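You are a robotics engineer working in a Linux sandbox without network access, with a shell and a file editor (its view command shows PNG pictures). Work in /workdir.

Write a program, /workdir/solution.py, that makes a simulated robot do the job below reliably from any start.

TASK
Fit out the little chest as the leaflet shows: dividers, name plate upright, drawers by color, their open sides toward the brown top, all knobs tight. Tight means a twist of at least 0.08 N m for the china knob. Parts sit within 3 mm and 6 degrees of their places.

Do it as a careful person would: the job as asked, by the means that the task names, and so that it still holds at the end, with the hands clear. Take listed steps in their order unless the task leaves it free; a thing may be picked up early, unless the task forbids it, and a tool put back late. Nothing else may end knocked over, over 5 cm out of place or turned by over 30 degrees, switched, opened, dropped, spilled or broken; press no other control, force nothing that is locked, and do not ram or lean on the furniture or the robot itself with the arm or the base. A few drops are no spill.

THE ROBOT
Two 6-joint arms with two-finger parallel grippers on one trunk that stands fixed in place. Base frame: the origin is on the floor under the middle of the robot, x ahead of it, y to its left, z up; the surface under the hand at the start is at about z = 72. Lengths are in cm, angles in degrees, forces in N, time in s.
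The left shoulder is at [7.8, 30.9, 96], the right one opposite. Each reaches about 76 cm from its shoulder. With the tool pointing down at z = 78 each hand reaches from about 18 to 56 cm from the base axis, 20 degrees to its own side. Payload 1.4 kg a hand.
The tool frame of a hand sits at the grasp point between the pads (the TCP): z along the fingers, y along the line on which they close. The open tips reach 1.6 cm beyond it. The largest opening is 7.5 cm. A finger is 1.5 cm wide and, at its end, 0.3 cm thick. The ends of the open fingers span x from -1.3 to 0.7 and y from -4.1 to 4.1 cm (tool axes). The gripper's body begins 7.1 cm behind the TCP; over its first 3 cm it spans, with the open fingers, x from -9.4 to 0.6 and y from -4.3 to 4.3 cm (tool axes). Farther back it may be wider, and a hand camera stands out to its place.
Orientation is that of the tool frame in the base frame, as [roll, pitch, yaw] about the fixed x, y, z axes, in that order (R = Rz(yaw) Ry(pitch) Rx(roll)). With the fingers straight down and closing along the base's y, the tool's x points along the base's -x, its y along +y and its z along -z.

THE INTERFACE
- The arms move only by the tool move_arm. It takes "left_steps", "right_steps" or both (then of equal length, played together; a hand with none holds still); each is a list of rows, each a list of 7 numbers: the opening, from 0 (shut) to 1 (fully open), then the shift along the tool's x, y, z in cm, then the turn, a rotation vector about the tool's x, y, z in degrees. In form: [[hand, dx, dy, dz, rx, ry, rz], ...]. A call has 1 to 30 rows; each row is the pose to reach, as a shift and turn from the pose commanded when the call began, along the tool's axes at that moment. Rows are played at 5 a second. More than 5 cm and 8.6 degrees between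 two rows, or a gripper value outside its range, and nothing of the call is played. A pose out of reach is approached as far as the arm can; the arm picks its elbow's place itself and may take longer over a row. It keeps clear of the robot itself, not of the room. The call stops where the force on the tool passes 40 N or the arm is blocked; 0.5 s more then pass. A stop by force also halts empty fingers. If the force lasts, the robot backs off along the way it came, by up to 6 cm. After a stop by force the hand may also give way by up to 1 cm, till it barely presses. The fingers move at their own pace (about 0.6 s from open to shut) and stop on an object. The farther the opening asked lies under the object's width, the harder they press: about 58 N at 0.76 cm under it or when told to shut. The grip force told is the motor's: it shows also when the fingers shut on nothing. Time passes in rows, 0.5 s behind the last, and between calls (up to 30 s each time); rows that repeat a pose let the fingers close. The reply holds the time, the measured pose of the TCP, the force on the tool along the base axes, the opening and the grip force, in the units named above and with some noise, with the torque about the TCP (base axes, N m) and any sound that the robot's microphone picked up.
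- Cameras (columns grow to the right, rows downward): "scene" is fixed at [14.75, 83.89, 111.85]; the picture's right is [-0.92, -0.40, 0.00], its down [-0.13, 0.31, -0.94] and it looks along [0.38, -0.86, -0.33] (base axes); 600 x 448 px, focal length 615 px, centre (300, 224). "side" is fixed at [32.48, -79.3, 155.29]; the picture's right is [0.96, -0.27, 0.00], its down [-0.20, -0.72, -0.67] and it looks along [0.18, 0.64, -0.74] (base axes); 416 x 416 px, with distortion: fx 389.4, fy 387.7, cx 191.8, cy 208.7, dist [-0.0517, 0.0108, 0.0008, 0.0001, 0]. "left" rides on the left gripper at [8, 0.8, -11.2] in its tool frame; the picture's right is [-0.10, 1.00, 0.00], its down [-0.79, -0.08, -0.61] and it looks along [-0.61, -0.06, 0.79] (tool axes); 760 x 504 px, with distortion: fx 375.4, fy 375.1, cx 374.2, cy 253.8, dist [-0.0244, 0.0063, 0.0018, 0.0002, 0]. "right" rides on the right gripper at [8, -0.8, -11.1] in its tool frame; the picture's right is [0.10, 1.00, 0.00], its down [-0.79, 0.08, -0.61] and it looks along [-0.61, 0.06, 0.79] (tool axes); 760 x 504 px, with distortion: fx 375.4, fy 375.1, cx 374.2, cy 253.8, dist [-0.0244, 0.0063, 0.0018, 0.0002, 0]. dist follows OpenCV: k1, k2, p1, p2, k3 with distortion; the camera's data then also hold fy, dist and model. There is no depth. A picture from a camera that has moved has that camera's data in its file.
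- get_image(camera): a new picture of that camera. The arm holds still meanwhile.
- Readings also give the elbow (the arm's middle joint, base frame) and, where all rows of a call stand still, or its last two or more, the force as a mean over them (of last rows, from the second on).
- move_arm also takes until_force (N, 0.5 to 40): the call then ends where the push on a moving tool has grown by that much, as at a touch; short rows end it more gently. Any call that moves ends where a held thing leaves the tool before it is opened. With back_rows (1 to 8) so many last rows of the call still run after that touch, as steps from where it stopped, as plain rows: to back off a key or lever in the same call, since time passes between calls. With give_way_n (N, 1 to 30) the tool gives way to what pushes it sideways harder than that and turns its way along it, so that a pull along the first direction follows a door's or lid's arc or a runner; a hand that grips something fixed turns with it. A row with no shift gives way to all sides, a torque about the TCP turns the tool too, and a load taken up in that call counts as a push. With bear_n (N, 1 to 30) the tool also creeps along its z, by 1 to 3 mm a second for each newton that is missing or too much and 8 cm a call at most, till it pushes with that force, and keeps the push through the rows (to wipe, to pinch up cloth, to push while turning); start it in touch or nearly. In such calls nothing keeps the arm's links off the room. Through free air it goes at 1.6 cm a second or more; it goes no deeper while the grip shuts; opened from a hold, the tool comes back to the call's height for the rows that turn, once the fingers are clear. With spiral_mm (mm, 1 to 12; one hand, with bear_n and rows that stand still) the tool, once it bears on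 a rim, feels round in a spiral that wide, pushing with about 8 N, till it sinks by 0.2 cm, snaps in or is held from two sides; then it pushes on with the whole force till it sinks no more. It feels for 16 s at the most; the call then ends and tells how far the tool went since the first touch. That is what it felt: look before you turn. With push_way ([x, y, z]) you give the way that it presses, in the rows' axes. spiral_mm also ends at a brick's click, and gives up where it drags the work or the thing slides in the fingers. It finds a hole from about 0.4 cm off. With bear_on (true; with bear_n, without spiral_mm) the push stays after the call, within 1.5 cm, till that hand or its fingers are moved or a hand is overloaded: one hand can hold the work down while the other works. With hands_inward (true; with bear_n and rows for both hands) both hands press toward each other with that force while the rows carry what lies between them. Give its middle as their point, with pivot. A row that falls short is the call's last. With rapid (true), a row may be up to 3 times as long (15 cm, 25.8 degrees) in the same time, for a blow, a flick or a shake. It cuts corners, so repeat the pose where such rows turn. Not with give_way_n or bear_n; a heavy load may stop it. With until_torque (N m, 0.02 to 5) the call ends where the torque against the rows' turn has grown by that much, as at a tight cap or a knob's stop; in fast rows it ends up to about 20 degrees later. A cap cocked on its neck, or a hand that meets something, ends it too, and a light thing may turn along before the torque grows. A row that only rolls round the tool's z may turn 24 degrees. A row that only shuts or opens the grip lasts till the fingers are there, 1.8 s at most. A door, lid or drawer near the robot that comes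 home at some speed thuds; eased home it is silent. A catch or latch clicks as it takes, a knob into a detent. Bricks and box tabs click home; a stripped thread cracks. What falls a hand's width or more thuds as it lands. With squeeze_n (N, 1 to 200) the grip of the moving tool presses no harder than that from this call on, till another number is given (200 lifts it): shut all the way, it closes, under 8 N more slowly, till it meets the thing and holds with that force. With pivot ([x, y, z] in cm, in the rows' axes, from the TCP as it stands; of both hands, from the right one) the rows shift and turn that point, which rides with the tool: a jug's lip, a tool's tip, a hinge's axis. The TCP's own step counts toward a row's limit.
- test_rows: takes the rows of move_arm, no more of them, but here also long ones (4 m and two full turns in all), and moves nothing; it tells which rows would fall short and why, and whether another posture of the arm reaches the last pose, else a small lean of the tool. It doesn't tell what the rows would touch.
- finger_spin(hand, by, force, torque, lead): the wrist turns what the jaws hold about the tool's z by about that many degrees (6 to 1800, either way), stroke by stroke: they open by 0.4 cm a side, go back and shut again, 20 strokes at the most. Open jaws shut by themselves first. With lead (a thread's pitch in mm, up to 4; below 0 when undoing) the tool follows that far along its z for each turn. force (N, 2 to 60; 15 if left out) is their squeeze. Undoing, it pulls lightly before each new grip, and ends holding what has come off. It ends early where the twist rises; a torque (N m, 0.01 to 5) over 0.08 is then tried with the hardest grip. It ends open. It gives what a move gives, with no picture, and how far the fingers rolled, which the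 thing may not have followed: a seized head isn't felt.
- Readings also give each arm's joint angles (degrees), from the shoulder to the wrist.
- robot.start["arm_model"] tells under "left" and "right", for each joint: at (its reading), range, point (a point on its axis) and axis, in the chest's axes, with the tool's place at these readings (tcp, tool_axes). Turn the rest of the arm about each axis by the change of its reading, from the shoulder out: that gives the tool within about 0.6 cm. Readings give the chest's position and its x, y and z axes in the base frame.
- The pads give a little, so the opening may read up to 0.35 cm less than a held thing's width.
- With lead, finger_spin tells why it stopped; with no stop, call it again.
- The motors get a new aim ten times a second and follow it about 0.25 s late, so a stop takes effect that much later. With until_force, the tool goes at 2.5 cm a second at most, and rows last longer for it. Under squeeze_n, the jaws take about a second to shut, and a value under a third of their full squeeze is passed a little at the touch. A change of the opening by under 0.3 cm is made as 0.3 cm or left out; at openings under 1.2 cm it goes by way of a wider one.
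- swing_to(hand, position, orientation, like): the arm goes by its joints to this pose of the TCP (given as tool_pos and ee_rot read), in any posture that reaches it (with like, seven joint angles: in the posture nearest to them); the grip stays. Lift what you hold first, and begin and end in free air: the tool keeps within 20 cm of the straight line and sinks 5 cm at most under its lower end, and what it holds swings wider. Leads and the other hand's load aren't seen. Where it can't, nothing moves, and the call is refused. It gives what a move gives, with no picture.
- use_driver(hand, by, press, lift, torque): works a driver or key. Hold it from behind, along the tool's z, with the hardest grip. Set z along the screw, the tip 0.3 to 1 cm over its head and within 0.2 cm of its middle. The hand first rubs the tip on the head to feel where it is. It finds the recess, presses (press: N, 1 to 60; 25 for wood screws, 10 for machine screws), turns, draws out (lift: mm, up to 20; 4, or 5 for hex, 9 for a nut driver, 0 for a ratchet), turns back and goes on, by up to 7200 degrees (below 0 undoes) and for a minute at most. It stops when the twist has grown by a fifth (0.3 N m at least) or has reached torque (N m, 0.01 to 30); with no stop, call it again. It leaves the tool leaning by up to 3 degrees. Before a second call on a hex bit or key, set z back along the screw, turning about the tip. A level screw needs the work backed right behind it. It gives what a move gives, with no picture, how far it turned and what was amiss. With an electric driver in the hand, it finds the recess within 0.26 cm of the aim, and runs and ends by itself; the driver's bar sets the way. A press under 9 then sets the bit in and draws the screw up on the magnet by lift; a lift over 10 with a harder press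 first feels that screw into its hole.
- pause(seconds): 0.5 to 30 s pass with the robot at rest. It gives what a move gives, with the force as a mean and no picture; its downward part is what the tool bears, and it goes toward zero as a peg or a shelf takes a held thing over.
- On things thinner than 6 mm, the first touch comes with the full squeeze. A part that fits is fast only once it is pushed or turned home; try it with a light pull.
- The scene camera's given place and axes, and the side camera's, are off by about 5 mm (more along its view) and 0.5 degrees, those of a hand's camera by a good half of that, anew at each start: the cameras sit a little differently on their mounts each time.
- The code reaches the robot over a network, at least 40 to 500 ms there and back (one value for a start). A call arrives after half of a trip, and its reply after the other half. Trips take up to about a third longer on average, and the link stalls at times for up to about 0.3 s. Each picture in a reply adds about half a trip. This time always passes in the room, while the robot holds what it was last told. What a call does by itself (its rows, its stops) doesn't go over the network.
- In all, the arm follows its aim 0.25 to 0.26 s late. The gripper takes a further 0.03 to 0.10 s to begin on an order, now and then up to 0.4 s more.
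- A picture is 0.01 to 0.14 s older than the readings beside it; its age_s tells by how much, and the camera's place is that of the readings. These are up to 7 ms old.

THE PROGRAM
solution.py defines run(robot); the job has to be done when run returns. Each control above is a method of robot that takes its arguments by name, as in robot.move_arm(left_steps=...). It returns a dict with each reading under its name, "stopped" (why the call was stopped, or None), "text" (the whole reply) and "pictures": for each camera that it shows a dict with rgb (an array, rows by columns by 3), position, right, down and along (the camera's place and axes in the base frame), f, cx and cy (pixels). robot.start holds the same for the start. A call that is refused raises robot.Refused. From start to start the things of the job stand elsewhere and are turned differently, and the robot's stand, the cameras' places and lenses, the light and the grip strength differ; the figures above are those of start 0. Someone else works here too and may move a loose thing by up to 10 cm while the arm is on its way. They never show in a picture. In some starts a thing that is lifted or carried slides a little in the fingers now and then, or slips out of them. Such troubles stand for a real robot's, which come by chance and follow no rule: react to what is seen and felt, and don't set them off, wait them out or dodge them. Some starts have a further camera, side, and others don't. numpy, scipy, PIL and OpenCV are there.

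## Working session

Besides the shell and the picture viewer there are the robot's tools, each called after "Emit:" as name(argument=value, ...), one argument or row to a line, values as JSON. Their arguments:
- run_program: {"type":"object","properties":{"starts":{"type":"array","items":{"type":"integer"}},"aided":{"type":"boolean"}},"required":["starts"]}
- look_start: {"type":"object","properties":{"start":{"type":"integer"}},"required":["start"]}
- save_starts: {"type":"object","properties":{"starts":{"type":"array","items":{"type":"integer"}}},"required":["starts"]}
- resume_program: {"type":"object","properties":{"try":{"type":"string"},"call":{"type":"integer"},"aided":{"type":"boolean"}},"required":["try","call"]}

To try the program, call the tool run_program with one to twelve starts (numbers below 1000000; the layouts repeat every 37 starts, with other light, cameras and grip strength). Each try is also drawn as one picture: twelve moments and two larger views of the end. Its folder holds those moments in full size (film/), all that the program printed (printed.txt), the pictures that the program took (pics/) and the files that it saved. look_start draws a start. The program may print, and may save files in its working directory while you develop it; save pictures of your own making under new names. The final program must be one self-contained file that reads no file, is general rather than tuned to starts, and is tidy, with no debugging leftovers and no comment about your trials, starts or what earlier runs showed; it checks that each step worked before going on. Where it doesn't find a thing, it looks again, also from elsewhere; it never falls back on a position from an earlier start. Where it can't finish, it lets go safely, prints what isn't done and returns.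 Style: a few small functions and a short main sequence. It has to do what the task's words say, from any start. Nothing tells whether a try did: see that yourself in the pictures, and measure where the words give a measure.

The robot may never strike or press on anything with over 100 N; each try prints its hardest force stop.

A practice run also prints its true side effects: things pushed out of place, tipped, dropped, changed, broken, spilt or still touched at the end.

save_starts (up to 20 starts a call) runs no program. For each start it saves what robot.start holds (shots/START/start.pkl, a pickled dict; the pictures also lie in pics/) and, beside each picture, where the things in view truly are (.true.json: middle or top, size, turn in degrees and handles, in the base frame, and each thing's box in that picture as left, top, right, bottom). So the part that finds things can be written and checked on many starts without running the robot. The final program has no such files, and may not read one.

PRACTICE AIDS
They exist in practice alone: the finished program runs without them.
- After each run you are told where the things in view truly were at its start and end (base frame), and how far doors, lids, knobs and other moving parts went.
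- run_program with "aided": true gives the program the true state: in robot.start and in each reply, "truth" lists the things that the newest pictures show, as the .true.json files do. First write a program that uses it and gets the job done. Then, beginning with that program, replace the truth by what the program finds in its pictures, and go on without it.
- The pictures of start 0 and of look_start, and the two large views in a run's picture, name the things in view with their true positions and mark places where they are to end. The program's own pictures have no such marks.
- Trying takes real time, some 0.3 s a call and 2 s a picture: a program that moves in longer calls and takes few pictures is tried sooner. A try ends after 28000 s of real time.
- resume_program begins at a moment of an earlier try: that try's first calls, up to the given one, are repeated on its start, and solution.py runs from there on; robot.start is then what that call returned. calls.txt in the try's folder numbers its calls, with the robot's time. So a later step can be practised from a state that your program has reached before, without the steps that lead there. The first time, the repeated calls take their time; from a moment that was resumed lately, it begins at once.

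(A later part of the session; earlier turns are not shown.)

Emit:
run_program(
  starts=[135,136,138,140,142,147,114,128,133,127],
  aided=true,
)

```text
start 135: the program ran to its end; ended at 2000 s after 726 calls; force stops 0; side effects: cc green on the floor; picture: runs/041_start135/film.png
truly, at the start (base frame, cm): little chest frame middle [44.7, 13.0, 74.9], turned 172.0 degrees; long divider middle [58.1, -20.4, 75.1], turned -85.0 degrees; short divider middle [48.7, -24.7, 75.1], turned 5.0 degrees; short divider middle [49.1, -30.0, 75.1], turned 5.0 degrees; name plate middle [31.6, -30.0, 73.0], turned -21.0 degrees; red mini drawer middle [46.5, 33.5, 76.0], turned -90.0 degrees; yellow mini drawer middle [55.9, 46.9, 76.0], turned -23.0 degrees; green mini drawer middle [30.3, 50.6, 75.1], turned 75.0 degrees; pink mini drawer middle [54.2, 36.1, 76.0], turned 5.0 degrees; teal mini drawer middle [46.5, 43.5, 76.0], turned 90.0 degrees; grey mini drawer middle [29.7, 29.2, 75.5], turned 86.0 degrees; china knob middle [50.0, -5.6, 73.2], turned -146.0 degrees; china knob middle [50.5, -19.2, 74.1], turned -110.0 degrees; china knob middle [38.9, -3.8, 73.2], turned 41.0 degrees; china knob middle [42.3, -16.4, 74.1], turned -26.0 degrees; china knob middle [33.7, 0.3, 73.2], turned 80.0 degrees
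truly, at the end (base frame, cm): little chest frame middle [36.8, 11.9, 74.9], turned 173.0 degrees; long divider middle [36.8, 12.6, 74.8], turned 173.0 degrees; short divider middle [39.8, 12.2, 74.8], turned 83.0 degrees; short divider middle [34.0, 13.0, 74.8], turned 83.0 degrees; name plate middle [36.0, 5.8, 77.6], turned 173.0 degrees; red mini drawer middle [42.4, 9.4, 76.0], turned 173.0 degrees; yellow mini drawer middle [36.6, 10.0, 76.0], turned 173.0 degrees; green mini drawer middle [37.7, 25.2, 2.4], turned 99.0 degrees; pink mini drawer middle [43.0, 14.4, 76.0], turned 173.0 degrees; teal mini drawer middle [37.2, 15.1, 76.0], turned 173.0 degrees; grey mini drawer middle [31.3, 15.8, 76.0], turned 173.0 degrees; china knob middle [50.0, -5.6, 73.2], turned -146.0 degrees; china knob middle [50.1, -19.2, 74.1], turned -111.0 degrees; china knob middle [38.9, -3.8, 73.2], turned 41.0 degrees; china knob middle [41.9, -16.3, 74.1], turned -27.0 degrees; china knob middle [33.7, 0.3, 73.2], turned 80.0 degrees
450s INJECT name plate mid
458s name plate: dropped on purpose
671s INJECT green drawer near
679s green drawer: dropped on purpose
833s INJECT grey drawer seat
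861s SEARCH green drawer
908s SEARCH green drawer
1071s green drawer: it can't be made out
1194s SEARCH green drawer
1323s green drawer: it can't be made out
1531s green drawer: it can't be made out
1649s SEARCH green drawer
1755s green drawer: it can't be made out
1953s green drawer: it can't be made out
1994s Stopped: a step can't be finished
1999s Not done: green drawer, knob, knob
1999s END real 4531s pics 207 open 3

start 136: the program ran to its end; ended at 2733 s after 1083 calls; force stops 0; side effects: none; picture: runs/041_start136/film.png
truly, at the start (base frame, cm): little chest frame middle [52.9, 4.9, 74.9], turned 99.0 degrees; long divider middle [62.7, -26.5, 75.1], turned -90.0 degrees; short divider middle [53.0, -30.0, 75.1], turned 0.0 degrees; short divider middle [53.0, -35.3, 75.1], turned 0.0 degrees; name plate middle [42.9, -29.1, 73.4], turned -113.0 degrees; red mini drawer middle [53.5, 29.0, 76.0], turned -85.0 degrees; yellow mini drawer middle [60.7, 44.1, 76.0], turned 1.0 degrees; green mini drawer middle [44.1, 40.5, 76.0], turned -28.0 degrees; pink mini drawer middle [60.8, 33.6, 76.0], turned 28.0 degrees; teal mini drawer middle [52.5, 39.0, 76.0], turned 95.0 degrees; grey mini drawer middle [44.0, 22.3, 76.0], turned 142.0 degrees; china knob middle [50.5, -9.9, 73.2], turned 87.0 degrees; china knob middle [56.5, -23.8, 74.1], turned 0.0 degrees; china knob middle [51.4, -15.6, 74.1], turned -44.0 degrees; china knob middle [49.5, -23.8, 74.1], turned 0.0 degrees; china knob middle [36.7, -11.4, 73.2], turned 169.0 degrees
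truly, at the end (base frame, cm): little chest frame middle [41.8, 1.2, 74.9], turned 87.0 degrees; long divider middle [42.5, 1.2, 74.8], turned -93.0 degrees; short divider middle [42.5, -1.8, 74.8], turned -2.0 degrees; short divider middle [42.7, 4.1, 74.8], turned -2.0 degrees; name plate middle [35.8, 1.4, 77.6], turned 88.0 degrees; red mini drawer middle [44.9, -5.9, 79.2], turned -15.0 degrees; yellow mini drawer middle [40.0, 1.2, 76.0], turned 88.0 degrees; green mini drawer middle [40.3, 7.2, 76.0], turned 88.0 degrees; pink mini drawer middle [57.5, 10.1, 75.1], turned 61.0 degrees; teal mini drawer middle [45.0, 1.1, 76.0], turned 88.0 degrees; grey mini drawer middle [36.1, 28.6, 75.0], turned -49.0 degrees; china knob middle [50.5, -9.9, 73.2], turned 87.0 degrees; china knob middle [58.0, -23.9, 74.1], turned 179.0 degrees; china knob middle [49.5, -14.3, 73.1], turned -16.0 degrees; china knob middle [47.5, -23.8, 74.1], turned 1.0 degrees; china knob middle [36.7, -11.4, 73.2], turned 169.0 degrees
595s INJECT name plate lift
601s name plate: dropped on purpose
703s INJECT red drawer near
714s red drawer: dropped on purpose
970s pink drawer: stopped in row 3 (left hand): the held thing left the too
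1077s INJECT grey drawer near
1084s grey drawer: dropped on purpose
1102s SEARCH red drawer
1525s red drawer: it isn't in sight
1616s pink drawer: the chest isn't where it was
1666s SEARCH grey drawer
1797s SEARCH grey drawer
1924s grey drawer: it can't be made out
1974s SEARCH red drawer
2350s red drawer: it isn't in sight
2409s pink drawer: the chest isn't where it was
2436s SEARCH grey drawer
2606s SEARCH grey drawer
2694s grey drawer: it can't be made out
2732s SEARCH red drawer
2732s SystemError('too many troubles')
2732s END real 4967s pics 286 open 5

start 138: the program ran to its end; ended at 1705 s after 536 calls; force stops 0; side effects: none; picture: runs/041_start138/film.png
truly, at the start (base frame, cm): little chest frame middle [43.2, 13.6, 74.9], turned 177.0 degrees; long divider middle [57.7, -16.5, 75.1], turned -90.0 degrees; short divider middle [48.0, -20.0, 75.1], turned 0.0 degrees; short divider middle [48.0, -25.3, 75.1], turned 0.0 degrees; name plate middle [29.2, -11.0, 72.5], turned 113.0 degrees; red mini drawer middle [43.1, 38.9, 76.0], turned -97.0 degrees; yellow mini drawer middle [52.1, 49.7, 76.0], turned 47.0 degrees; green mini drawer middle [32.7, 55.7, 76.0], turned 73.0 degrees; pink mini drawer middle [44.8, 29.3, 75.5], turned 142.0 degrees; teal mini drawer middle [44.3, 48.8, 76.0], turned 83.0 degrees; grey mini drawer middle [25.8, 36.1, 75.3], turned 37.0 degrees; china knob middle [50.2, 0.3, 73.2], turned 56.0 degrees; china knob middle [51.5, -13.8, 74.1], turned 0.0 degrees; china knob middle [41.4, -0.2, 73.2], turned -5.0 degrees; china knob middle [47.0, -16.4, 74.1], turned 62.0 degrees; china knob middle [30.5, -0.6, 73.2], turned -76.0 degrees
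truly, at the end (base frame, cm): little chest frame middle [35.6, 12.3, 74.9], turned 178.0 degrees; long divider middle [35.7, 13.1, 74.8], turned 178.0 degrees; short divider middle [38.6, 13.0, 74.8], turned 88.0 degrees; short divider middle [32.7, 13.2, 74.8], turned 88.0 degrees; name plate middle [37.1, 11.6, 75.3], turned -180.0 degrees; red mini drawer middle [43.1, 38.9, 76.0], turned -97.0 degrees; yellow mini drawer middle [52.1, 49.7, 76.0], turned 47.0 degrees; green mini drawer middle [32.7, 55.7, 76.0], turned 73.0 degrees; pink mini drawer middle [44.8, 29.3, 75.5], turned 142.0 degrees; teal mini drawer middle [44.3, 48.8, 76.0], turned 83.0 degrees; grey mini drawer middle [25.8, 36.1, 75.3], turned 37.0 degrees; china knob middle [50.2, 0.3, 73.2], turned 56.0 degrees; china knob middle [50.8, -13.9, 74.1], turned 0.0 degrees; china knob middle [41.4, -0.2, 73.2], turned -5.0 degrees; china knob middle [46.3, -16.4, 74.1], turned 62.0 degrees; china knob middle [30.5, -0.6, 73.2], turned -76.0 degrees
511s INJECT name plate seat
529s name plate: dropped on purpose
667s SEARCH name plate
761s name plate: it can't be made out
955s name plate: it can't be made out
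1142s name plate: it can't be made out
1201s SEARCH name plate
1407s name plate: it can't be made out
1441s SEARCH name plate
1669s name plate: it can't be made out
1698s Stopped: a step can't be finished
1704s Not done: name plate, red drawer, yellow drawer, green drawer, pink dr
1704s END real 3900s pics 149 open 9

start 140: the program ran to its end; ended at 3293 s after 1338 calls; force stops 0; side effects: none; picture: runs/041_start140/film.png
truly, at the start (base frame, cm): little chest frame middle [43.6, 2.2, 74.9], turned -151.0 degrees; long divider middle [52.7, -26.5, 75.1], turned -90.0 degrees; short divider middle [43.0, -30.0, 75.1], turned 0.0 degrees; short divider middle [43.0, -35.3, 75.1], turned 0.0 degrees; name plate middle [36.2, -41.9, 72.5], turned -59.0 degrees; red mini drawer middle [44.6, 29.3, 76.0], turned 128.0 degrees; yellow mini drawer middle [48.3, 41.1, 76.0], turned 113.0 degrees; green mini drawer middle [29.6, 42.2, 75.7], turned -4.0 degrees; pink mini drawer middle [55.9, 19.9, 75.1], turned -20.0 degrees; teal mini drawer middle [40.1, 37.6, 76.0], turned 113.0 degrees; grey mini drawer middle [33.3, 23.8, 76.0], turned 130.0 degrees; china knob middle [46.5, -18.3, 74.1], turned 0.0 degrees; china knob middle [46.5, -23.8, 74.1], turned 0.0 degrees; china knob middle [39.2, -19.7, 74.1], turned 168.0 degrees; china knob middle [39.5, -23.8, 74.1], turned 0.0 degrees; china knob middle [25.5, -8.1, 73.2], turned 23.0 degrees
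truly, at the end (base frame, cm): little chest frame middle [35.6, 0.1, 74.9], turned -150.0 degrees; long divider middle [35.3, 0.7, 74.8], turned -150.0 degrees; short divider middle [37.8, 2.2, 74.8], turned -60.0 degrees; short divider middle [32.7, -0.8, 74.8], turned -60.0 degrees; name plate middle [38.6, -5.2, 77.6], turned -150.0 degrees; red mini drawer middle [41.7, 1.5, 76.0], turned -150.0 degrees; yellow mini drawer middle [36.5, -1.5, 76.0], turned -150.0 degrees; green mini drawer middle [31.4, -4.5, 76.0], turned -150.0 degrees; pink mini drawer middle [39.1, 5.9, 76.0], turned -150.0 degrees; teal mini drawer middle [65.5, 25.3, 6.3], turned -1.0 degrees; grey mini drawer middle [28.8, -0.1, 76.0], turned -150.0 degrees; china knob middle [46.8, -18.2, 74.1], turned 0.0 degrees; china knob middle [46.8, -23.7, 74.1], turned 0.0 degrees; china knob middle [39.5, -19.6, 74.1], turned 168.0 degrees; china knob middle [39.9, -23.6, 74.1], turned -7.0 degrees; china knob middle [23.7, -10.7, 73.2], turned 23.0 degrees
431s INJECT name plate mid
438s name plate: dropped on purpose
749s name plate: it can't be made out
844s SEARCH name plate
964s name plate: it can't be made out
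1100s SEARCH name plate
1267s name plate: it can't be made out
1505s INJECT yellow drawer near
1518s yellow drawer: dropped on purpose
1672s INJECT teal drawer lift
1678s teal drawer: dropped on purpose
1942s SEARCH teal drawer
2282s teal drawer: it isn't in sight
2307s SEARCH teal drawer
2630s teal drawer: it isn't in sight
2646s SEARCH teal drawer
2945s teal drawer: it isn't in sight
2962s SEARCH teal drawer
3260s teal drawer: it isn't in sight
3292s SEARCH teal drawer
3292s SystemError('too many troubles')
3292s END real 5925s pics 368 open 3

start 142: the program ran to its end; ended at 1434 s after 499 calls; force stops 0; side effects: none; picture: runs/041_start142/film.png
truly, at the start (base frame, cm): little chest frame middle [43.0, -0.1, 74.9], turned -14.0 degrees; long divider middle [52.7, -31.5, 75.1], turned -90.0 degrees; short divider middle [43.0, -35.0, 75.1], turned 0.0 degrees; short divider middle [43.0, -40.3, 75.1], turned 0.0 degrees; name plate middle [30.0, -46.0, 72.5], turned -173.0 degrees; red mini drawer middle [41.8, 23.9, 76.0], turned 95.0 degrees; yellow mini drawer middle [46.6, 35.8, 76.0], turned -175.0 degrees; green mini drawer middle [29.0, 33.3, 76.0], turned -123.0 degrees; pink mini drawer middle [53.0, 16.8, 75.7], turned -48.0 degrees; teal mini drawer middle [37.7, 31.4, 76.0], turned 103.0 degrees; grey mini drawer middle [31.7, 21.9, 76.0], turned -37.0 degrees; china knob middle [46.5, -23.3, 74.1], turned 0.0 degrees; china knob middle [46.5, -28.8, 74.1], turned 0.0 degrees; china knob middle [41.8, -21.7, 74.1], turned 107.0 degrees; china knob middle [39.5, -28.8, 74.1], turned 0.0 degrees; china knob middle [34.1, -22.4, 74.1], turned -131.0 degrees
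truly, at the end (base frame, cm): little chest frame middle [42.8, -0.3, 74.9], turned -14.0 degrees; long divider middle [42.6, -1.0, 74.8], turned 166.0 degrees; short divider middle [39.7, -0.2, 74.8], turned 76.0 degrees; short divider middle [45.5, -1.7, 74.8], turned 76.0 degrees; name plate middle [37.4, -3.6, 75.3], turned -100.0 degrees; red mini drawer middle [41.8, 23.9, 76.0], turned 95.0 degrees; yellow mini drawer middle [46.6, 35.8, 76.0], turned -175.0 degrees; green mini drawer middle [29.0, 33.3, 76.0], turned -123.0 degrees; pink mini drawer middle [53.0, 16.8, 75.7], turned -48.0 degrees; teal mini drawer middle [37.7, 31.4, 76.0], turned 103.0 degrees; grey mini drawer middle [31.7, 21.9, 76.0], turned -37.0 degrees; china knob middle [46.4, -23.3, 74.1], turned 0.0 degrees; china knob middle [46.4, -28.8, 74.1], turned 0.0 degrees; china knob middle [41.8, -21.6, 74.1], turned 106.0 degrees; china knob middle [39.4, -28.7, 74.1], turned 0.0 degrees; china knob middle [34.1, -22.3, 74.1], turned -131.0 degrees
448s INJECT name plate mid
456s name plate: dropped on purpose
582s name plate: it can't be made out
735s name plate: it can't be made out
944s name plate: it can't be made out
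970s SEARCH name plate
1143s SEARCH name plate
1225s name plate: it can't be made out
1406s name plate: it can't be made out
1429s Stopped: a step can't be finished
1434s Not done: name plate, red drawer, yellow drawer, green drawer, pink dr
1434s END real 3482s pics 143 open 9

start 147: the program ran to its end; ended at 2356 s after 1089 calls; force stops 0; side effects: none; picture: runs/041_start147/film.png
truly, at the start (base frame, cm): little chest frame middle [43.5, 9.8, 74.9], turned 117.0 degrees; long divider middle [52.7, -21.5, 75.1], turned -90.0 degrees; short divider middle [43.0, -25.0, 75.1], turned 0.0 degrees; short divider middle [43.0, -30.3, 75.1], turned 0.0 degrees; name plate middle [30.6, -25.0, 73.4], turned -144.0 degrees; red mini drawer middle [40.7, 34.7, 76.0], turned -81.0 degrees; yellow mini drawer middle [49.7, 53.2, 75.9], turned 136.0 degrees; green mini drawer middle [27.2, 41.3, 76.0], turned 178.0 degrees; pink mini drawer middle [49.6, 36.1, 76.0], turned -81.0 degrees; teal mini drawer middle [38.5, 43.5, 76.0], turned 139.0 degrees; grey mini drawer middle [28.5, 29.9, 76.0], turned 31.0 degrees; china knob middle [46.5, -13.3, 74.1], turned 0.0 degrees; china knob middle [46.5, -18.8, 74.1], turned 0.0 degrees; china knob middle [46.3, -7.1, 73.2], turned -179.0 degrees; china knob middle [41.4, -20.7, 74.1], turned 59.0 degrees; china knob middle [31.5, -7.1, 73.2], turned -137.0 degrees
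truly, at the end (base frame, cm): little chest frame middle [37.0, 8.0, 74.9], turned 133.0 degrees; long divider middle [37.6, 8.5, 74.8], turned -47.0 degrees; short divider middle [35.6, 10.6, 74.8], turned -137.0 degrees; short divider middle [39.6, 6.3, 74.8], turned 43.0 degrees; name plate middle [32.6, 3.8, 77.6], turned 133.0 degrees; red mini drawer middle [39.8, 2.4, 76.0], turned 133.0 degrees; yellow mini drawer middle [35.7, 6.8, 76.0], turned 133.0 degrees; green mini drawer middle [31.8, 11.1, 76.0], turned 133.0 degrees; pink mini drawer middle [43.5, 6.0, 76.0], turned 133.0 degrees; teal mini drawer middle [41.2, 22.9, 75.0], turned -66.0 degrees; grey mini drawer middle [35.5, 14.5, 76.0], turned 133.0 degrees; china knob middle [46.5, -13.3, 74.1], turned 0.0 degrees; china knob middle [46.5, -18.8, 74.1], turned 0.0 degrees; china knob middle [46.3, -7.1, 73.2], turned -179.0 degrees; china knob middle [41.4, -20.7, 74.1], turned 59.0 degrees; china knob middle [31.5, -7.1, 73.2], turned -137.0 degrees
576s short divider: it doesn't enter the grooves
822s INJECT name plate mid
829s name plate: dropped on purpose
1045s INJECT green drawer mid
1051s green drawer: dropped on purpose
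1153s INJECT teal drawer near
1160s teal drawer: dropped on purpose
1377s green drawer: the fingers met something
1397s SEARCH teal drawer
1687s teal drawer: it isn't where it was
1813s SEARCH green drawer
1935s teal drawer: it isn't where it was
1955s SEARCH teal drawer
2026s teal drawer: it isn't where it was
2060s teal drawer: it isn't where it was
2089s SEARCH teal drawer
2340s teal drawer: it isn't where it was
2351s Stopped: a step can't be finished
2356s Not done: teal drawer, knob, knob
2356s END real 4291s pics 299 open 3

start 114: the program ran to its end; ended at 2226 s after 1066 calls; force stops 0; side effects: none; picture: runs/041_start114/film.png
truly, at the start (base frame, cm): little chest frame middle [49.4, 13.2, 74.9], turned -174.0 degrees; long divider middle [62.7, -21.5, 75.1], turned -90.0 degrees; short divider middle [53.0, -25.0, 75.1], turned 0.0 degrees; short divider middle [53.0, -30.3, 75.1], turned 0.0 degrees; name plate middle [41.1, -23.3, 73.4], turned -5.0 degrees; red mini drawer middle [52.5, 33.4, 76.0], turned -88.0 degrees; yellow mini drawer middle [61.0, 45.8, 76.0], turned -43.0 degrees; green mini drawer middle [40.2, 40.6, 76.0], turned 157.0 degrees; pink mini drawer middle [61.5, 30.7, 76.0], turned -3.0 degrees; teal mini drawer middle [49.5, 42.6, 76.0], turned -167.0 degrees; grey mini drawer middle [35.7, 28.0, 75.5], turned -175.0 degrees; china knob middle [51.5, -1.5, 73.2], turned -31.0 degrees; china knob middle [56.5, -18.8, 74.1], turned 0.0 degrees; china knob middle [52.2, -15.7, 74.1], turned -88.0 degrees; china knob middle [48.3, -17.5, 74.1], turned 88.0 degrees; china knob middle [44.5, -3.1, 73.2], turned 73.0 degrees
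truly, at the end (base frame, cm): little chest frame middle [41.6, 10.0, 74.9], turned -173.0 degrees; long divider middle [41.5, 10.8, 74.8], turned -173.0 degrees; short divider middle [44.4, 11.1, 74.8], turned 97.0 degrees; short divider middle [38.5, 10.3, 74.8], turned 97.0 degrees; name plate middle [42.4, 3.9, 77.6], turned -173.0 degrees; red mini drawer middle [47.6, 9.0, 76.0], turned -171.0 degrees; yellow mini drawer middle [41.8, 8.2, 76.0], turned -171.0 degrees; green mini drawer middle [36.0, 7.4, 76.0], turned -173.0 degrees; pink mini drawer middle [47.0, 14.0, 76.0], turned -173.0 degrees; teal mini drawer middle [41.2, 13.3, 76.0], turned -173.0 degrees; grey mini drawer middle [35.3, 12.5, 76.0], turned -173.0 degrees; china knob middle [41.8, 8.3, 79.4], turned 127.0 degrees; china knob middle [55.6, -18.5, 74.1], turned -3.0 degrees; china knob middle [47.6, 9.0, 79.4], turned -143.0 degrees; china knob middle [47.6, -16.9, 74.1], turned 86.0 degrees; china knob middle [47.5, 12.7, 79.4], turned -131.0 degrees
553s PRESS short divider 2.31
609s INJECT name plate seat
631s name plate: dropped on purpose
787s INJECT red drawer near
789s red drawer: the arm fell short
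983s yellow drawer: it doesn't go in
1254s INJECT grey drawer seat
1430s INJECT knob seat
1447s knob: dropped on purpose
2226s The chest is fitted out.
2226s END real 3550s pics 278 open 0

start 128: the program ran to its end; ended at 1553 s after 530 calls; force stops 0; side effects: none; picture: runs/041_start128/film.png
truly, at the start (base frame, cm): little chest frame middle [42.9, 7.9, 74.9], turned -107.0 degrees; long divider middle [52.7, -21.5, 75.1], turned -90.0 degrees; short divider middle [43.0, -25.0, 75.1], turned 0.0 degrees; short divider middle [43.0, -30.3, 75.1], turned 0.0 degrees; name plate middle [36.0, -37.7, 72.5], turned 122.0 degrees; red mini drawer middle [39.6, 33.7, 76.0], turned -88.0 degrees; yellow mini drawer middle [48.3, 43.9, 76.0], turned 92.0 degrees; green mini drawer middle [26.4, 45.8, 76.0], turned -131.0 degrees; pink mini drawer middle [49.8, 26.3, 75.6], turned -172.0 degrees; teal mini drawer middle [40.2, 43.1, 76.0], turned -68.0 degrees; grey mini drawer middle [25.8, 35.9, 76.0], turned 167.0 degrees; china knob middle [46.5, -13.3, 74.1], turned 0.0 degrees; china knob middle [46.7, -17.8, 74.1], turned 37.0 degrees; china knob middle [39.4, -10.7, 74.1], turned 144.0 degrees; china knob middle [37.8, -18.7, 74.1], turned 131.0 degrees; china knob middle [33.4, -15.4, 74.1], turned 171.0 degrees
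truly, at the end (base frame, cm): little chest frame middle [32.4, 4.0, 74.9], turned -108.0 degrees; long divider middle [31.6, 4.2, 74.8], turned -108.0 degrees; short divider middle [32.6, 7.0, 74.8], turned 162.0 degrees; short divider middle [30.8, 1.3, 74.8], turned 162.0 degrees; name plate middle [33.1, 3.5, 75.3], turned -17.0 degrees; red mini drawer middle [39.6, 33.7, 76.0], turned -88.0 degrees; yellow mini drawer middle [48.3, 43.9, 76.0], turned 92.0 degrees; green mini drawer middle [26.4, 45.8, 76.0], turned -131.0 degrees; pink mini drawer middle [49.8, 26.3, 75.6], turned -172.0 degrees; teal mini drawer middle [40.2, 43.1, 76.0], turned -68.0 degrees; grey mini drawer middle [25.8, 35.9, 76.0], turned 167.0 degrees; china knob middle [46.5, -13.3, 74.1], turned 0.0 degrees; china knob middle [46.7, -17.8, 74.1], turned 37.0 degrees; china knob middle [39.4, -10.7, 74.1], turned 144.0 degrees; china knob middle [37.8, -18.7, 74.1], turned 131.0 degrees; china knob middle [33.4, -15.4, 74.1], turned 171.0 degrees
156s Moving the chest: it has been moved
492s INJECT name plate seat
514s name plate: dropped on purpose
667s name plate: it can't be made out
836s name plate: it can't be made out
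940s SEARCH name plate
1063s name plate: no hand can take it there
1116s SEARCH name plate
1202s SEARCH name plate
1323s name plate: it can't be made out
1525s name plate: it can't be made out
1545s Stopped: a step can't be finished
1552s Not done: name plate, red drawer, yellow drawer, green drawer, pink dr
1552s END real 3608s pics 146 open 9

start 133: the program ran to its end; ended at 1569 s after 484 calls; force stops 0; side effects: none; picture: runs/041_start133/film.png
truly, at the start (base frame, cm): little chest frame middle [48.2, 14.1, 74.9], turned 158.0 degrees; long divider middle [57.7, -16.5, 75.1], turned -90.0 degrees; short divider middle [48.0, -20.0, 75.1], turned 0.0 degrees; short divider middle [48.0, -25.3, 75.1], turned 0.0 degrees; name plate middle [32.8, -23.3, 73.4], turned 48.0 degrees; red mini drawer middle [51.3, 40.1, 76.0], turned 152.0 degrees; yellow mini drawer middle [56.6, 53.5, 76.0], turned -82.0 degrees; green mini drawer middle [34.9, 52.4, 76.0], turned 148.0 degrees; pink mini drawer middle [56.4, 30.4, 75.5], turned 176.0 degrees; teal mini drawer middle [47.5, 48.7, 76.0], turned 92.0 degrees; grey mini drawer middle [38.1, 44.2, 76.0], turned -176.0 degrees; china knob middle [51.5, -8.3, 74.1], turned 0.0 degrees; china knob middle [51.5, -13.8, 74.1], turned 0.0 degrees; china knob middle [46.8, -7.3, 74.1], turned 30.0 degrees; china knob middle [42.0, -11.4, 74.1], turned -26.0 degrees; china knob middle [38.3, -0.6, 73.2], turned -176.0 degrees
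truly, at the end (base frame, cm): little chest frame middle [36.0, 10.4, 74.9], turned -171.0 degrees; long divider middle [35.9, 11.1, 74.8], turned -171.0 degrees; short divider middle [38.8, 11.6, 74.8], turned 99.0 degrees; short divider middle [33.0, 10.6, 74.8], turned 99.0 degrees; name plate middle [39.7, -12.1, 73.9], turned 103.0 degrees; red mini drawer middle [51.3, 40.1, 76.0], turned 152.0 degrees; yellow mini drawer middle [56.6, 53.5, 76.0], turned -82.0 degrees; green mini drawer middle [34.9, 52.4, 76.0], turned 148.0 degrees; pink mini drawer middle [56.4, 30.4, 75.5], turned 176.0 degrees; teal mini drawer middle [47.5, 48.7, 76.0], turned 92.0 degrees; grey mini drawer middle [38.1, 44.2, 76.0], turned -176.0 degrees; china knob middle [51.0, -8.4, 74.1], turned 0.0 degrees; china knob middle [51.0, -13.9, 74.1], turned 0.0 degrees; china knob middle [46.4, -7.4, 74.1], turned 30.0 degrees; china knob middle [41.5, -11.4, 74.1], turned -27.0 degrees; china knob middle [38.3, -0.6, 73.2], turned -176.0 degrees
503s INJECT name plate mid
512s name plate: dropped on purpose
601s SEARCH name plate
716s name plate: it can't be made out
909s name plate: it can't be made out
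1113s name plate: it can't be made out
1332s name plate: it can't be made out
1530s name plate: it can't be made out
1561s Stopped: a step can't be finished
1569s Not done: name plate, red drawer, yellow drawer, green drawer, pink dr
1569s END real 3744s pics 137 open 9

start 127: the program ran to its end; ended at 2497 s after 1031 calls; force stops 0; side effects: none; picture: runs/041_start127/film.png
truly, at the start (base frame, cm): little chest frame middle [47.1, -4.3, 74.9], turned -114.0 degrees; long divider middle [58.0, -37.7, 75.1], turned -90.0 degrees; short divider middle [48.3, -41.1, 75.1], turned 0.0 degrees; short divider middle [48.3, -46.4, 75.1], turned 0.0 degrees; name plate middle [38.3, -48.3, 73.4], turned 62.0 degrees; red mini drawer middle [48.1, 18.4, 76.0], turned -90.0 degrees; yellow mini drawer middle [66.0, 35.1, 75.1], turned 171.0 degrees; green mini drawer middle [39.0, 37.2, 75.5], turned -176.0 degrees; pink mini drawer middle [55.1, 21.5, 76.0], turned 7.0 degrees; teal mini drawer middle [48.1, 28.4, 76.0], turned 90.0 degrees; grey mini drawer middle [33.1, 23.3, 75.8], turned -147.0 degrees; china knob middle [49.6, -26.7, 74.1], turned -18.0 degrees; china knob middle [49.9, -37.0, 74.1], turned 129.0 degrees; china knob middle [38.4, -21.3, 73.2], turned -130.0 degrees; china knob middle [41.4, -36.4, 74.1], turned 76.0 degrees; china knob middle [31.3, -16.2, 73.2], turned 70.0 degrees
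truly, at the end (base frame, cm): little chest frame middle [36.5, -4.4, 74.9], turned -115.0 degrees; long divider middle [35.8, -4.1, 74.8], turned -115.0 degrees; short divider middle [37.1, -1.4, 74.8], turned -25.0 degrees; short divider middle [34.6, -6.8, 74.8], turned -25.0 degrees; name plate middle [42.1, -7.0, 77.6], turned -115.0 degrees; red mini drawer middle [40.6, 0.1, 76.0], turned -115.0 degrees; yellow mini drawer middle [38.2, -5.2, 76.0], turned -115.0 degrees; green mini drawer middle [35.7, -10.5, 76.0], turned -115.0 degrees; pink mini drawer middle [36.0, 2.4, 76.0], turned -115.0 degrees; teal mini drawer middle [33.8, -3.2, 78.9], turned -115.0 degrees; grey mini drawer middle [31.1, -8.3, 76.0], turned -115.0 degrees; china knob middle [40.5, 0.1, 79.4], turned -170.0 degrees; china knob middle [49.0, -36.8, 74.1], turned 128.0 degrees; china knob middle [38.1, -5.2, 79.4], turned 95.0 degrees; china knob middle [40.5, -36.1, 74.1], turned 75.0 degrees; china knob middle [39.5, 17.1, 74.1], turned -169.0 degrees
541s INJECT name plate seat
559s name plate: dropped on purpose
583s name plate: no hand can take it there
747s INJECT red drawer near
755s red drawer: dropped on purpose
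1047s INJECT teal drawer seat
1176s SEARCH red drawer
1722s INJECT knob mid
1725s knob: the arm fell short
2497s The chest is fitted out.
2497s END real 4290s pics 264 open 0
```

```bash
cd /workdir; grep -A12 "INJECT teal" runs/041_start127/log.txt | cut -c1-170; grep "teal" runs/041_start147/log.txt | cut -c1-140 | head -20;  grep -A22 "1666s !! SEARCH" runs/041_start136/log.txt | cut -c1-100 | head -14
```

```text
516/1047s !! INJECT teal drawer seat
521/1058s    #145 off [ 0.05  0.27  6.67  0.68 -0.34  0.67] cq0.85 [-0.   0.   0.1] q[0.95] [0.1 0.  0.1 0.2 0.1 0.1] T[34.8, -3.7, 82.5] y-114 t1
523/1064s    #146 off [ 0.11 -0.26  5.47 -0.57  0.22 -0.09] cq0.85 [-0.1  0.   0.2] q[0.97] [0.1 0.  0.1 0.3 0.1 0.2] T[34.3, -3.6, 81.3] y-115 t1
526/1070s   let go tz -0.01 [0.7, -0.1, -1.5]
529/1074s   HEIGHT #147 teal drawer nan T[35.0, -3.8, 78.9] y-115 t38
532/1082s   HEIGHT #148 teal drawer nan T[35.0, -3.8, 78.9] y-115 t38
536/1087s   HEIGHT #149 teal drawer -0.24 T[35.0, -3.8, 78.9] y-115 t38
536/1087s CP 12 grey drawer
543/1098s  close q0.92 vote 2.0 pics [150, 151]
543/1098s LOCATE grey drawer [33.4 23.3 75.4] l15 y-147 T[33.1, 23.3, 75.8] y-147 t15
543/1098s  plan left w5.7 slant0 lean0 roll39 room33 -> SEAT [32.2 -9. ] l0
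548/1108s   sight #152 [-0.01 -0.06  0.28] paint 1.00
550/1110s   sight #153 [ 0.02  0.1  -0.01] paint 0.98
567/1124s CP 11 teal drawer
575/1136s LOCATE teal drawer [38.6 43.9 75.5] l0 y138 T[38.5, 43.5, 76.0] y139 t0
587/1153s !! INJECT teal drawer near
591/1160s !! teal drawer: dropped on purpose
691/1387s CP 14 teal drawer
698/1397s !! SEARCH teal drawer
779/1673s LOCATE teal drawer [41.4 22.9 75.3] l162 y-66 T[41.2, 22.9, 75.0] y-66 t161
786/1687s !! teal drawer: it isn't where it was
908/1914s CP 16 teal drawer
916/1923s LOCATE teal drawer [41.4 22.9 75.4] l161 y-65 T[41.2, 22.9, 75.0] y-66 t161
923/1935s !! teal drawer: it isn't where it was
931/1945s CP 17 teal drawer
939/1955s !! SEARCH teal drawer
960/2010s LOCATE teal drawer [41.3 22.9 75.3] l162 y-66 T[41.2, 22.9, 75.0] y-66 t161
968/2026s !! teal drawer: it isn't where it was
976/2037s CP 18 teal drawer
984/2047s LOCATE teal drawer [41.4 23.  75.4] l161 y-65 T[41.2, 22.9, 75.0] y-66 t161
991/2060s !! teal drawer: it isn't where it was
1000/2075s CP 19 teal drawer
1008/2089s !! SEARCH teal drawer
769/1666s !! SEARCH grey drawer
803/1797s  close q0.39 vote 2.0 pics [213, 214]
803/1797s !! SEARCH grey drawer
823/1879s  close q0.38 vote 0.0 pics [219, 220]
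831/1924s  close q0.51 vote 1.4 pics [221, 222]
831/1924s  close q0.00 vote 0.0 pics []
831/1924s !! grey drawer: it can't be made out
844/1974s DRAG [43.2   3.39] 95 None
844/1974s CP 15 red drawer
844/1974s !! SEARCH red drawer
967/2350s !! red drawer: it isn't in sight
974/2370s CP 16 pink drawer
982/2382s  close q0.84 vote 2.0 pics [259, 260]
982/2382s LOCATE pink drawer [57.5 10.2 74.6] l0 y60 T[57.5, 10.0, 75.1] y60 t0
```

View /workdir/runs/041_start127/film.png

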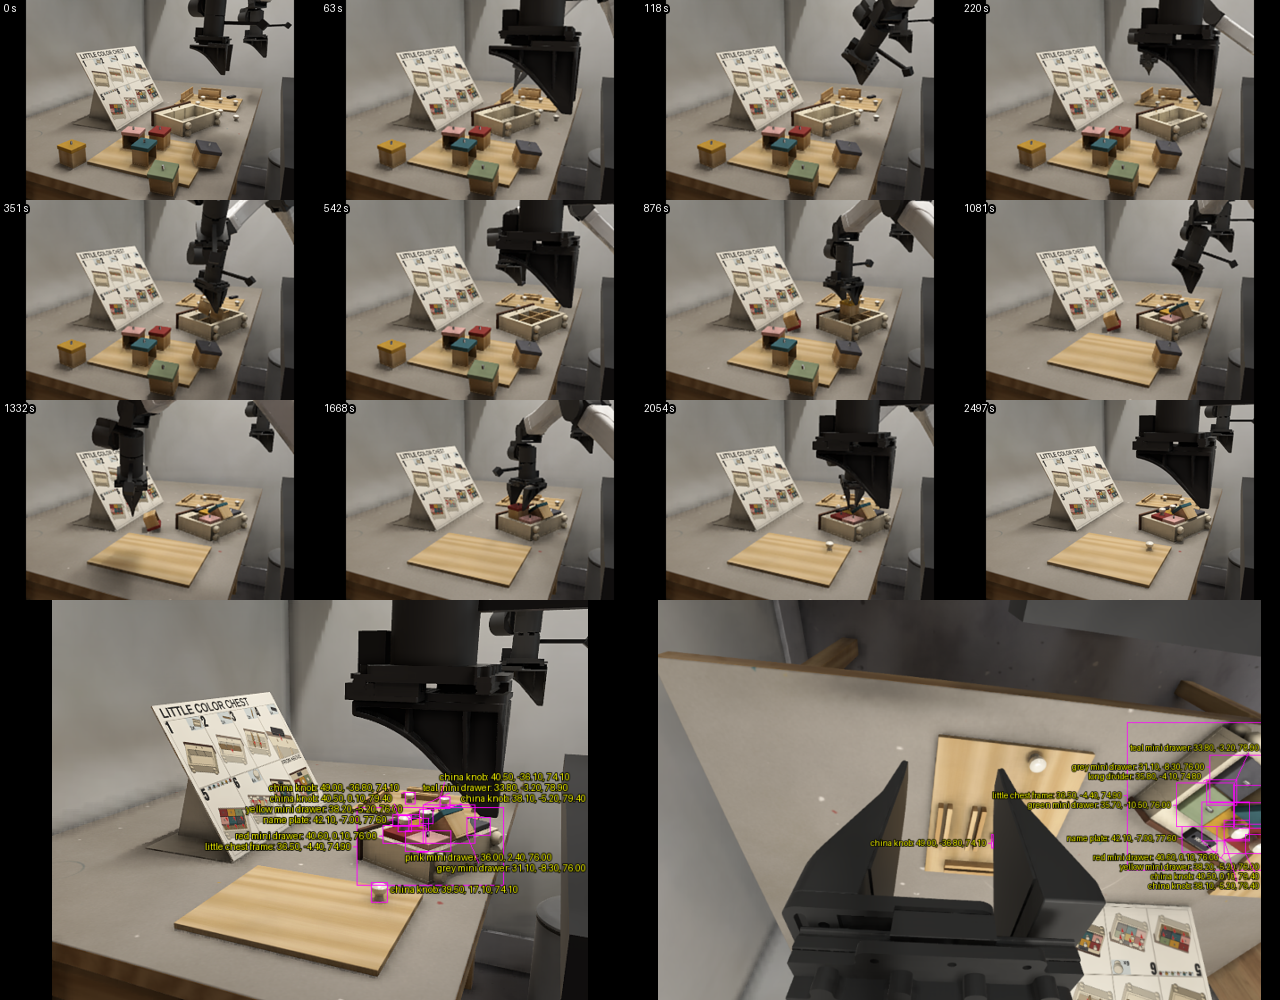

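```bash
cd /workdir; ls; wc -l src/*; cat src/85_fit.py
```

```text
an1.py
an2.py
b1.py
b10.py
b1s.py
b1t.py
b2.py
b3.py
b4.py
b5.py
b6.py
b7.py
b8.py
b9.py
build.py
bun.py
bundle.py
c1.py
c10.py
c11.py
c12.py
c13.py
c2.py
c3.py
c4.py
c5.py
c6.py
c7.py
c8.py
c9.py
cov.py
d1.py
d2.py
d3.py
d4.py
d5.py
d6.py
dev_base.py
dev_data.py
dev_knob.py
dev_log.py
dev_skill.py
dev_skill2.py
dev_x.py
dl.py
drw.pkl
drw2.pkl
e1.py
e10.py
e11.py
e2.py
e3.py
e4.py
e5.py
e6.py
e7.py
e8.py
e9.py
ed.py
fr3.pkl
g_div.py
g_drawer.py
g_knob.py
g_pins.py
g_plate.py
geo_fing.py
geo_fing2.py
geo_frame.py
h1.py
h2.py
h3.py
inject.py
k1.py
k2.py
k3.py
k4.py
k5.py
k6.py
k7.py
kin.py
lib.py
log.txt
m1.py
mkstate.py
mont.py
names.py
o1.py
o10.py
o11.py
o12.py
o13.py
o2.py
o3.py
o4.py
o5.py
o6.py
o7.py
o8.py
o9.py
p1.py
p1b.py
p1c.py
p2.py
p3.py
paints.pkl
pics
runs
s1.py
s2.py
shots
show.py
sight.pkl
solution.py
src
src_bak1
src_bak2
src_bak3
src_bak4
src_bak5
start0
state.py
t1.py
t10.py
t7.py
t8.py
t9.py
t_chest.py
t_knob.py
t_new.py
truth.py
v
vis0.py
w1.py
zoom.py
    26 src/00_head.py
   142 src/10_geometry.py
   273 src/20_vision.py
   159 src/30_arm.py
   133 src/40_shapes.py
   123 src/45_parts.py
   139 src/50_calibrate.py
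    69 src/55_bench.py
   194 src/60_find.py
   197 src/70_plan.py
   176 src/75_look.py
   247 src/80_handle.py
   192 src/85_fit.py
    86 src/90_main.py
  2156 total
# ---------------------------------------------------------------- fitting

THREAD = 0.7
TIGHT = 0.12
SQUEEZE = 20
KNOB_GAP = 4.6
ROLL_END = 106 * DEG


def spiral(rows, radius, heights):
    """Offsets that wind outward and back to the middle, at heights given for parts of the way."""
    parts = np.linspace(0, 1, rows)
    radii = radius * np.interp(parts, [0, 0.25, 0.8, 1], [0, 0.3, 1, 0])
    angles = 0.75 * np.arange(rows)
    return shift(radii * np.cos(angles), radii * np.sin(angles), np.interp(parts, *zip(*heights)))


def slide_divider(hold):
    """Sets the near end into its groove, then lowers the far end and slides the divider down.
    Once it is in both grooves, it is not pulled out again: if it jams, it would take the chest along."""
    arm, half = hold.arm, hold.part.kind.shape.bounds[1, 0]
    rows = np.arange(22)

    def near_end(x, y, z, raised, yaw=0):
        return shift(x - half, y, RIM - FLOOR + z) @ turn("z", yaw) @ turn("y", -raised / half / 2) @ shift(half)

    for attempt in range(7):
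        if attempt % 3 == 0:
            hold.see_from_side()
        hold.hover(near_end(0.2, 0, 1.4, 1.5))
        feeling = 0.28 * np.sin(rows * 2 * np.pi / 9) * (rows < 18)
        depth = np.interp(rows, [0, 3, 7, 16, 21], [0.9, 0.2, -0.3, -0.6, -1.1])
        hold.feel(near_end(np.interp(rows, [8, 21], [0.2, 0.1]), feeling, depth, 1.5))
        _, across, height = place(hold.offset, (-half, 0, 0))
        if height < RIM - FLOOR - 0.4 and abs(across) < 0.14:
            raised = np.interp(rows, [0, 2, 21], [1.5, 1, -0.45])
            swaying = 0.14 / half * np.sin(rows * 2 * np.pi / 7)
            arm.shake(hold.at(near_end(-0.2, -hold.drift[1], -1.1, raised, swaying)))
            hold.look(hovering=False)
            if hold.sink() < 3.3:
                return any(hold.sink() < 0.7 for _ in range(4))
        arm.line(shift(z=RIM - FLOOR + 1.5 - place(hold.offset, (-half, 0, 0))[2]) @ arm.tool, step=1)
    raise Trouble("it doesn't enter the grooves")


def lower_into(hold, entry, offsets, enough):
    """Hovers over the seat and feels the way down by the offsets, till the part has gone in far enough.
    Later tries aim a little to each side."""
    for aside in shift([0, 0, 0.25, -0.25, 0.25, -0.25], [0, 0, 0.25, -0.25, -0.25, 0.25]):
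        hold.hover(aside @ shift(z=entry + 1.6))
        hold.feel(aside @ offsets)
        if enough(hold):
            return
        hold.arm.line(shift(z=entry + 1.5 - hold.offset[2, 3]) @ hold.arm.tool, step=1)
    raise Trouble("it doesn't go in")


def slide_drawer(hold):
    """The fingers let go above the other drawers, and it slides down the rest of the way."""
    offsets = spiral(22, 0.2, [(0, 5.3), (0.15, 4.6), (0.35, 3.9), (0.8, 3.6), (1, 3.1)])
    lower_into(hold, 4.3, offsets, lambda hold: hold.offset[2, 3] < 3.8)
    hold.arm.shake(hold.at(shift(z=np.linspace(3.0, 1.0, 10))))


def pin_plate(hold):
    offsets = spiral(44, 0.25, [(0, 1.7), (0.07, 1.0), (0.25, 0.2), (0.8, -0.1), (1, -0.6)])
    twists = turn("z", 1.5 * DEG * np.sin(np.arange(44) * 2 * np.pi / 11) * (np.arange(44) < 38))
    lower_into(hold, 0.75, offsets @ twists, lambda hold: hold.offset[2, 3] < 0.4)


def drawer_under(bench, seat):
    return min((part for part in bench.fitted() if part.kind in DRAWERS), key=lambda part: norm((part.seat - seat)[:2, 3]))


def see_front(hold, view):
    """Fits the front of the drawer under a knob's seat."""
    drawer = drawer_under(hold.bench, hold.seat)
    spread = np.array([0.15, 0.15, 0.05, 0.3 * DEG, 0.3 * DEG, 2 * DEG])
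    return fit_shape(FRONT, drawer.pose, view, spread, (4, 3, 2), hold.bench.covers(drawer, hold.bench.chest))


def caught_stud(hold):
    """Tries the knob with a light pull: on its stud, it takes the drawer along."""
    if hold.offset[2, 3] > 1.4:
        return False
    hold.arm.shake(hold.at(shift(z=np.interp(np.arange(11), [0, 6], [1, 2.7]))))
    view = hold.look(hovering=False)
    lift = height_in_chest(hold.bench, drawer_under(hold.bench, hold.seat), view)
    return lift > max(0.8, hold.offset[2, 3] - THREAD - 0.5)


def start_knob(hold):
    """Sets the knob on its stud, with the wrist wound back, and gives it a first turn."""
    hold.seat = hold.seat @ turn("z", yaws_for(hold.arm, hold.at, -ROLL_END))
    lower_into(hold, 1.0, shift(0.1) @ spiral(44, 0.35, [(0, 2), (0.07, 1.3), (0.25, 0.5), (1, 0.35)]), caught_stud)
    hold.bench.hold = None
    with contextlib.suppress(Trouble):
        hold.arm.shake(hold.at(shift(z=np.linspace(2.2, 0, 9))))
        turn_knob(hold.arm, hold.at, SQUEEZE)


def yaws_for(arm, tools_at, rolls):
    """The turns about a knob at which the wrist has these rolls. `tools_at` gives tool poses for offsets from it."""
    yaws = np.arange(-180, 180) * DEG
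    all_rolls = arm.solve(tools_at(turn("z", yaws)))[:, 5]
    order = np.argsort(all_rolls)
    return np.interp(rolls, all_rolls[order], np.unwrap(yaws[order]))


def rolled(arm, tools_at, end, height):
    """Joint angles that turn the hand about a knob till the wrist has rolled to an end."""
    return arm.solve(tools_at(standing(0, 0, height, yaws_for(arm, tools_at, np.linspace(arm.aim[5], end, 40)))))


def turn_knob(arm, tools_at, squeeze):
    """One stroke of the wrist. Tells whether the twist has stopped it."""
    path = arm.spaced(rolled(arm, tools_at, ROLL_END, -0.4), 2.0, 7.5)[:30]
    return "torque" in (arm.send(path, until_torque=TIGHT, squeeze_n=squeeze) or "")


def regrip(bench, arm, tools_at, squeeze):
    """Winds the open hand back above a knob and closes it on the knob. Tells whether that is there."""
    arm.play(arm.spaced(rolled(arm, tools_at, -ROLL_END, 2.6), 1.2, 18), rapid=True)
    see_chest(bench, arm.look())
    arm.shake(tools_at(standing(0, 0, np.interp(np.arange(12), [0, 6], [2.4, 0.15]), yaws_for(arm, tools_at, -ROLL_END))))
    arm.set_gap(0, rows=2, squeeze_n=squeeze)
    return 1.9 < arm.gap < 2.6


def tighten_knob(bench, knob):
    """Turns a knob stroke by stroke, till the twist has stopped a stroke and then stops a fresh grip at once."""
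    def tools_at(offsets):
        return knob.pose @ offsets @ KNOBS.grips[0].pose

    costs = np.minimum(fitting_costs(bench, knob, knob.pose[None])[0].min((1, 2)), 12)
    arm = bench.arms[np.argmin(costs + [norm(arm.tool[:3, 3] - knob.middle) / 2 for arm in bench.arms])]
    arm.opening = KNOB_GAP / FULL_GAP
    if norm(arm.tool[:2, 3] - knob.middle[:2]) > 3:
        travel(bench, arm, tools_at(standing(0, 0, 4, yaws_for(arm, tools_at, -ROLL_END))))
    stopped, misses = False, 0
    for stroke in range(20):
        squeeze = SQUEEZE + 2 * max(stroke - 13, 0)
        misses = 0 if regrip(bench, arm, tools_at, squeeze) else misses + 1
        stopped_before, stopped = stopped, not misses and turn_knob(arm, tools_at, squeeze)
        arm.set_gap(KNOB_GAP, rows=2)
        if stopped_before and stopped and arm.aim[5] < 45 * DEG - ROLL_END:
            return arm.line(shift(z=5) @ arm.tool, step=1.5)
        if misses == 3:
            knob.seat = None
            raise Trouble("it isn't on its stud")
    raise Trouble("it doesn't get tight")


def height_in_chest(bench, part, view):
    """How far above its seat a view shows a fitted part. That is not a number if the part doesn't show."""
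    shape = FRONT if part.kind in DRAWERS else part.kind.shape
    spread = np.array([0.12, 0.12, 0.2, 1.5 * DEG, 1.5 * DEG, 2 * DEG])
    fits = [fit_shape(shape, part.pose @ shift(z=z), view, spread, (5, 3, 2), bench.covers(part))
            for z in np.arange(0, 4.6, 0.3)]
    fit = max(fits, key=lambda fit: fit.evidence + 0.05 * fit.count * (fit is fits[0]))
    return place(invert(part.pose) @ fit.pose, shape.middle)[2] - shape.middle[2] if fit.quality > 0.45 else np.nan


def press_home(bench, part, height):
    """Presses a part down from a height with the shut fingertips, beside its middle."""
    top = place(part.pose, (1.5, 0, part.shape.boxes[0, 1, 2] if part.kind in DRAWERS else part.shape.bounds[1, 2]))
    tools = pointing_down(*top, np.arange(0, 360, 15) * DEG, 11 * DEG) @ shift(z=-1.6)
    costs = np.array([reach_costs(arm, tools, 4) for arm in bench.arms])
    which, way = np.unravel_index(costs.argmin(), costs.shape)
    arm, tool = bench.arms[which], tools[way]
    arm.opening = 0.0
    travel(bench, arm, shift(z=5.5) @ tool)
    arm.shake(shift(z=np.linspace(height + 1.5, max(height - 2.8, -1.2), 18)) @ tool)
    arm.line(shift(z=6) @ tool)


def check_home(bench, part):
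    """Looks whether a fitted part is home, from elsewhere if it doesn't seem so, and then presses it.
    If that doesn't help, or if it lies on top of the chest, it counts as loose again."""
    above = [arm for arm in bench.arms if norm(arm.tool[:2, 3] - part.middle[:2]) < 9]
    for attempt in range(5):
        view = above.pop().look() if above else view_of(bench, part.middle)
        see_chest(bench, view)
        height = height_in_chest(bench, part, view)
        if height < 0.4 + 0.05 * attempt:
            return
        if attempt % 2 and height < 3.6:
            press_home(bench, part, height)
    part.seat, part.pose = None, part.pose @ shift(z=np.nan_to_num(height))
    raise Trouble("it isn't home")
```

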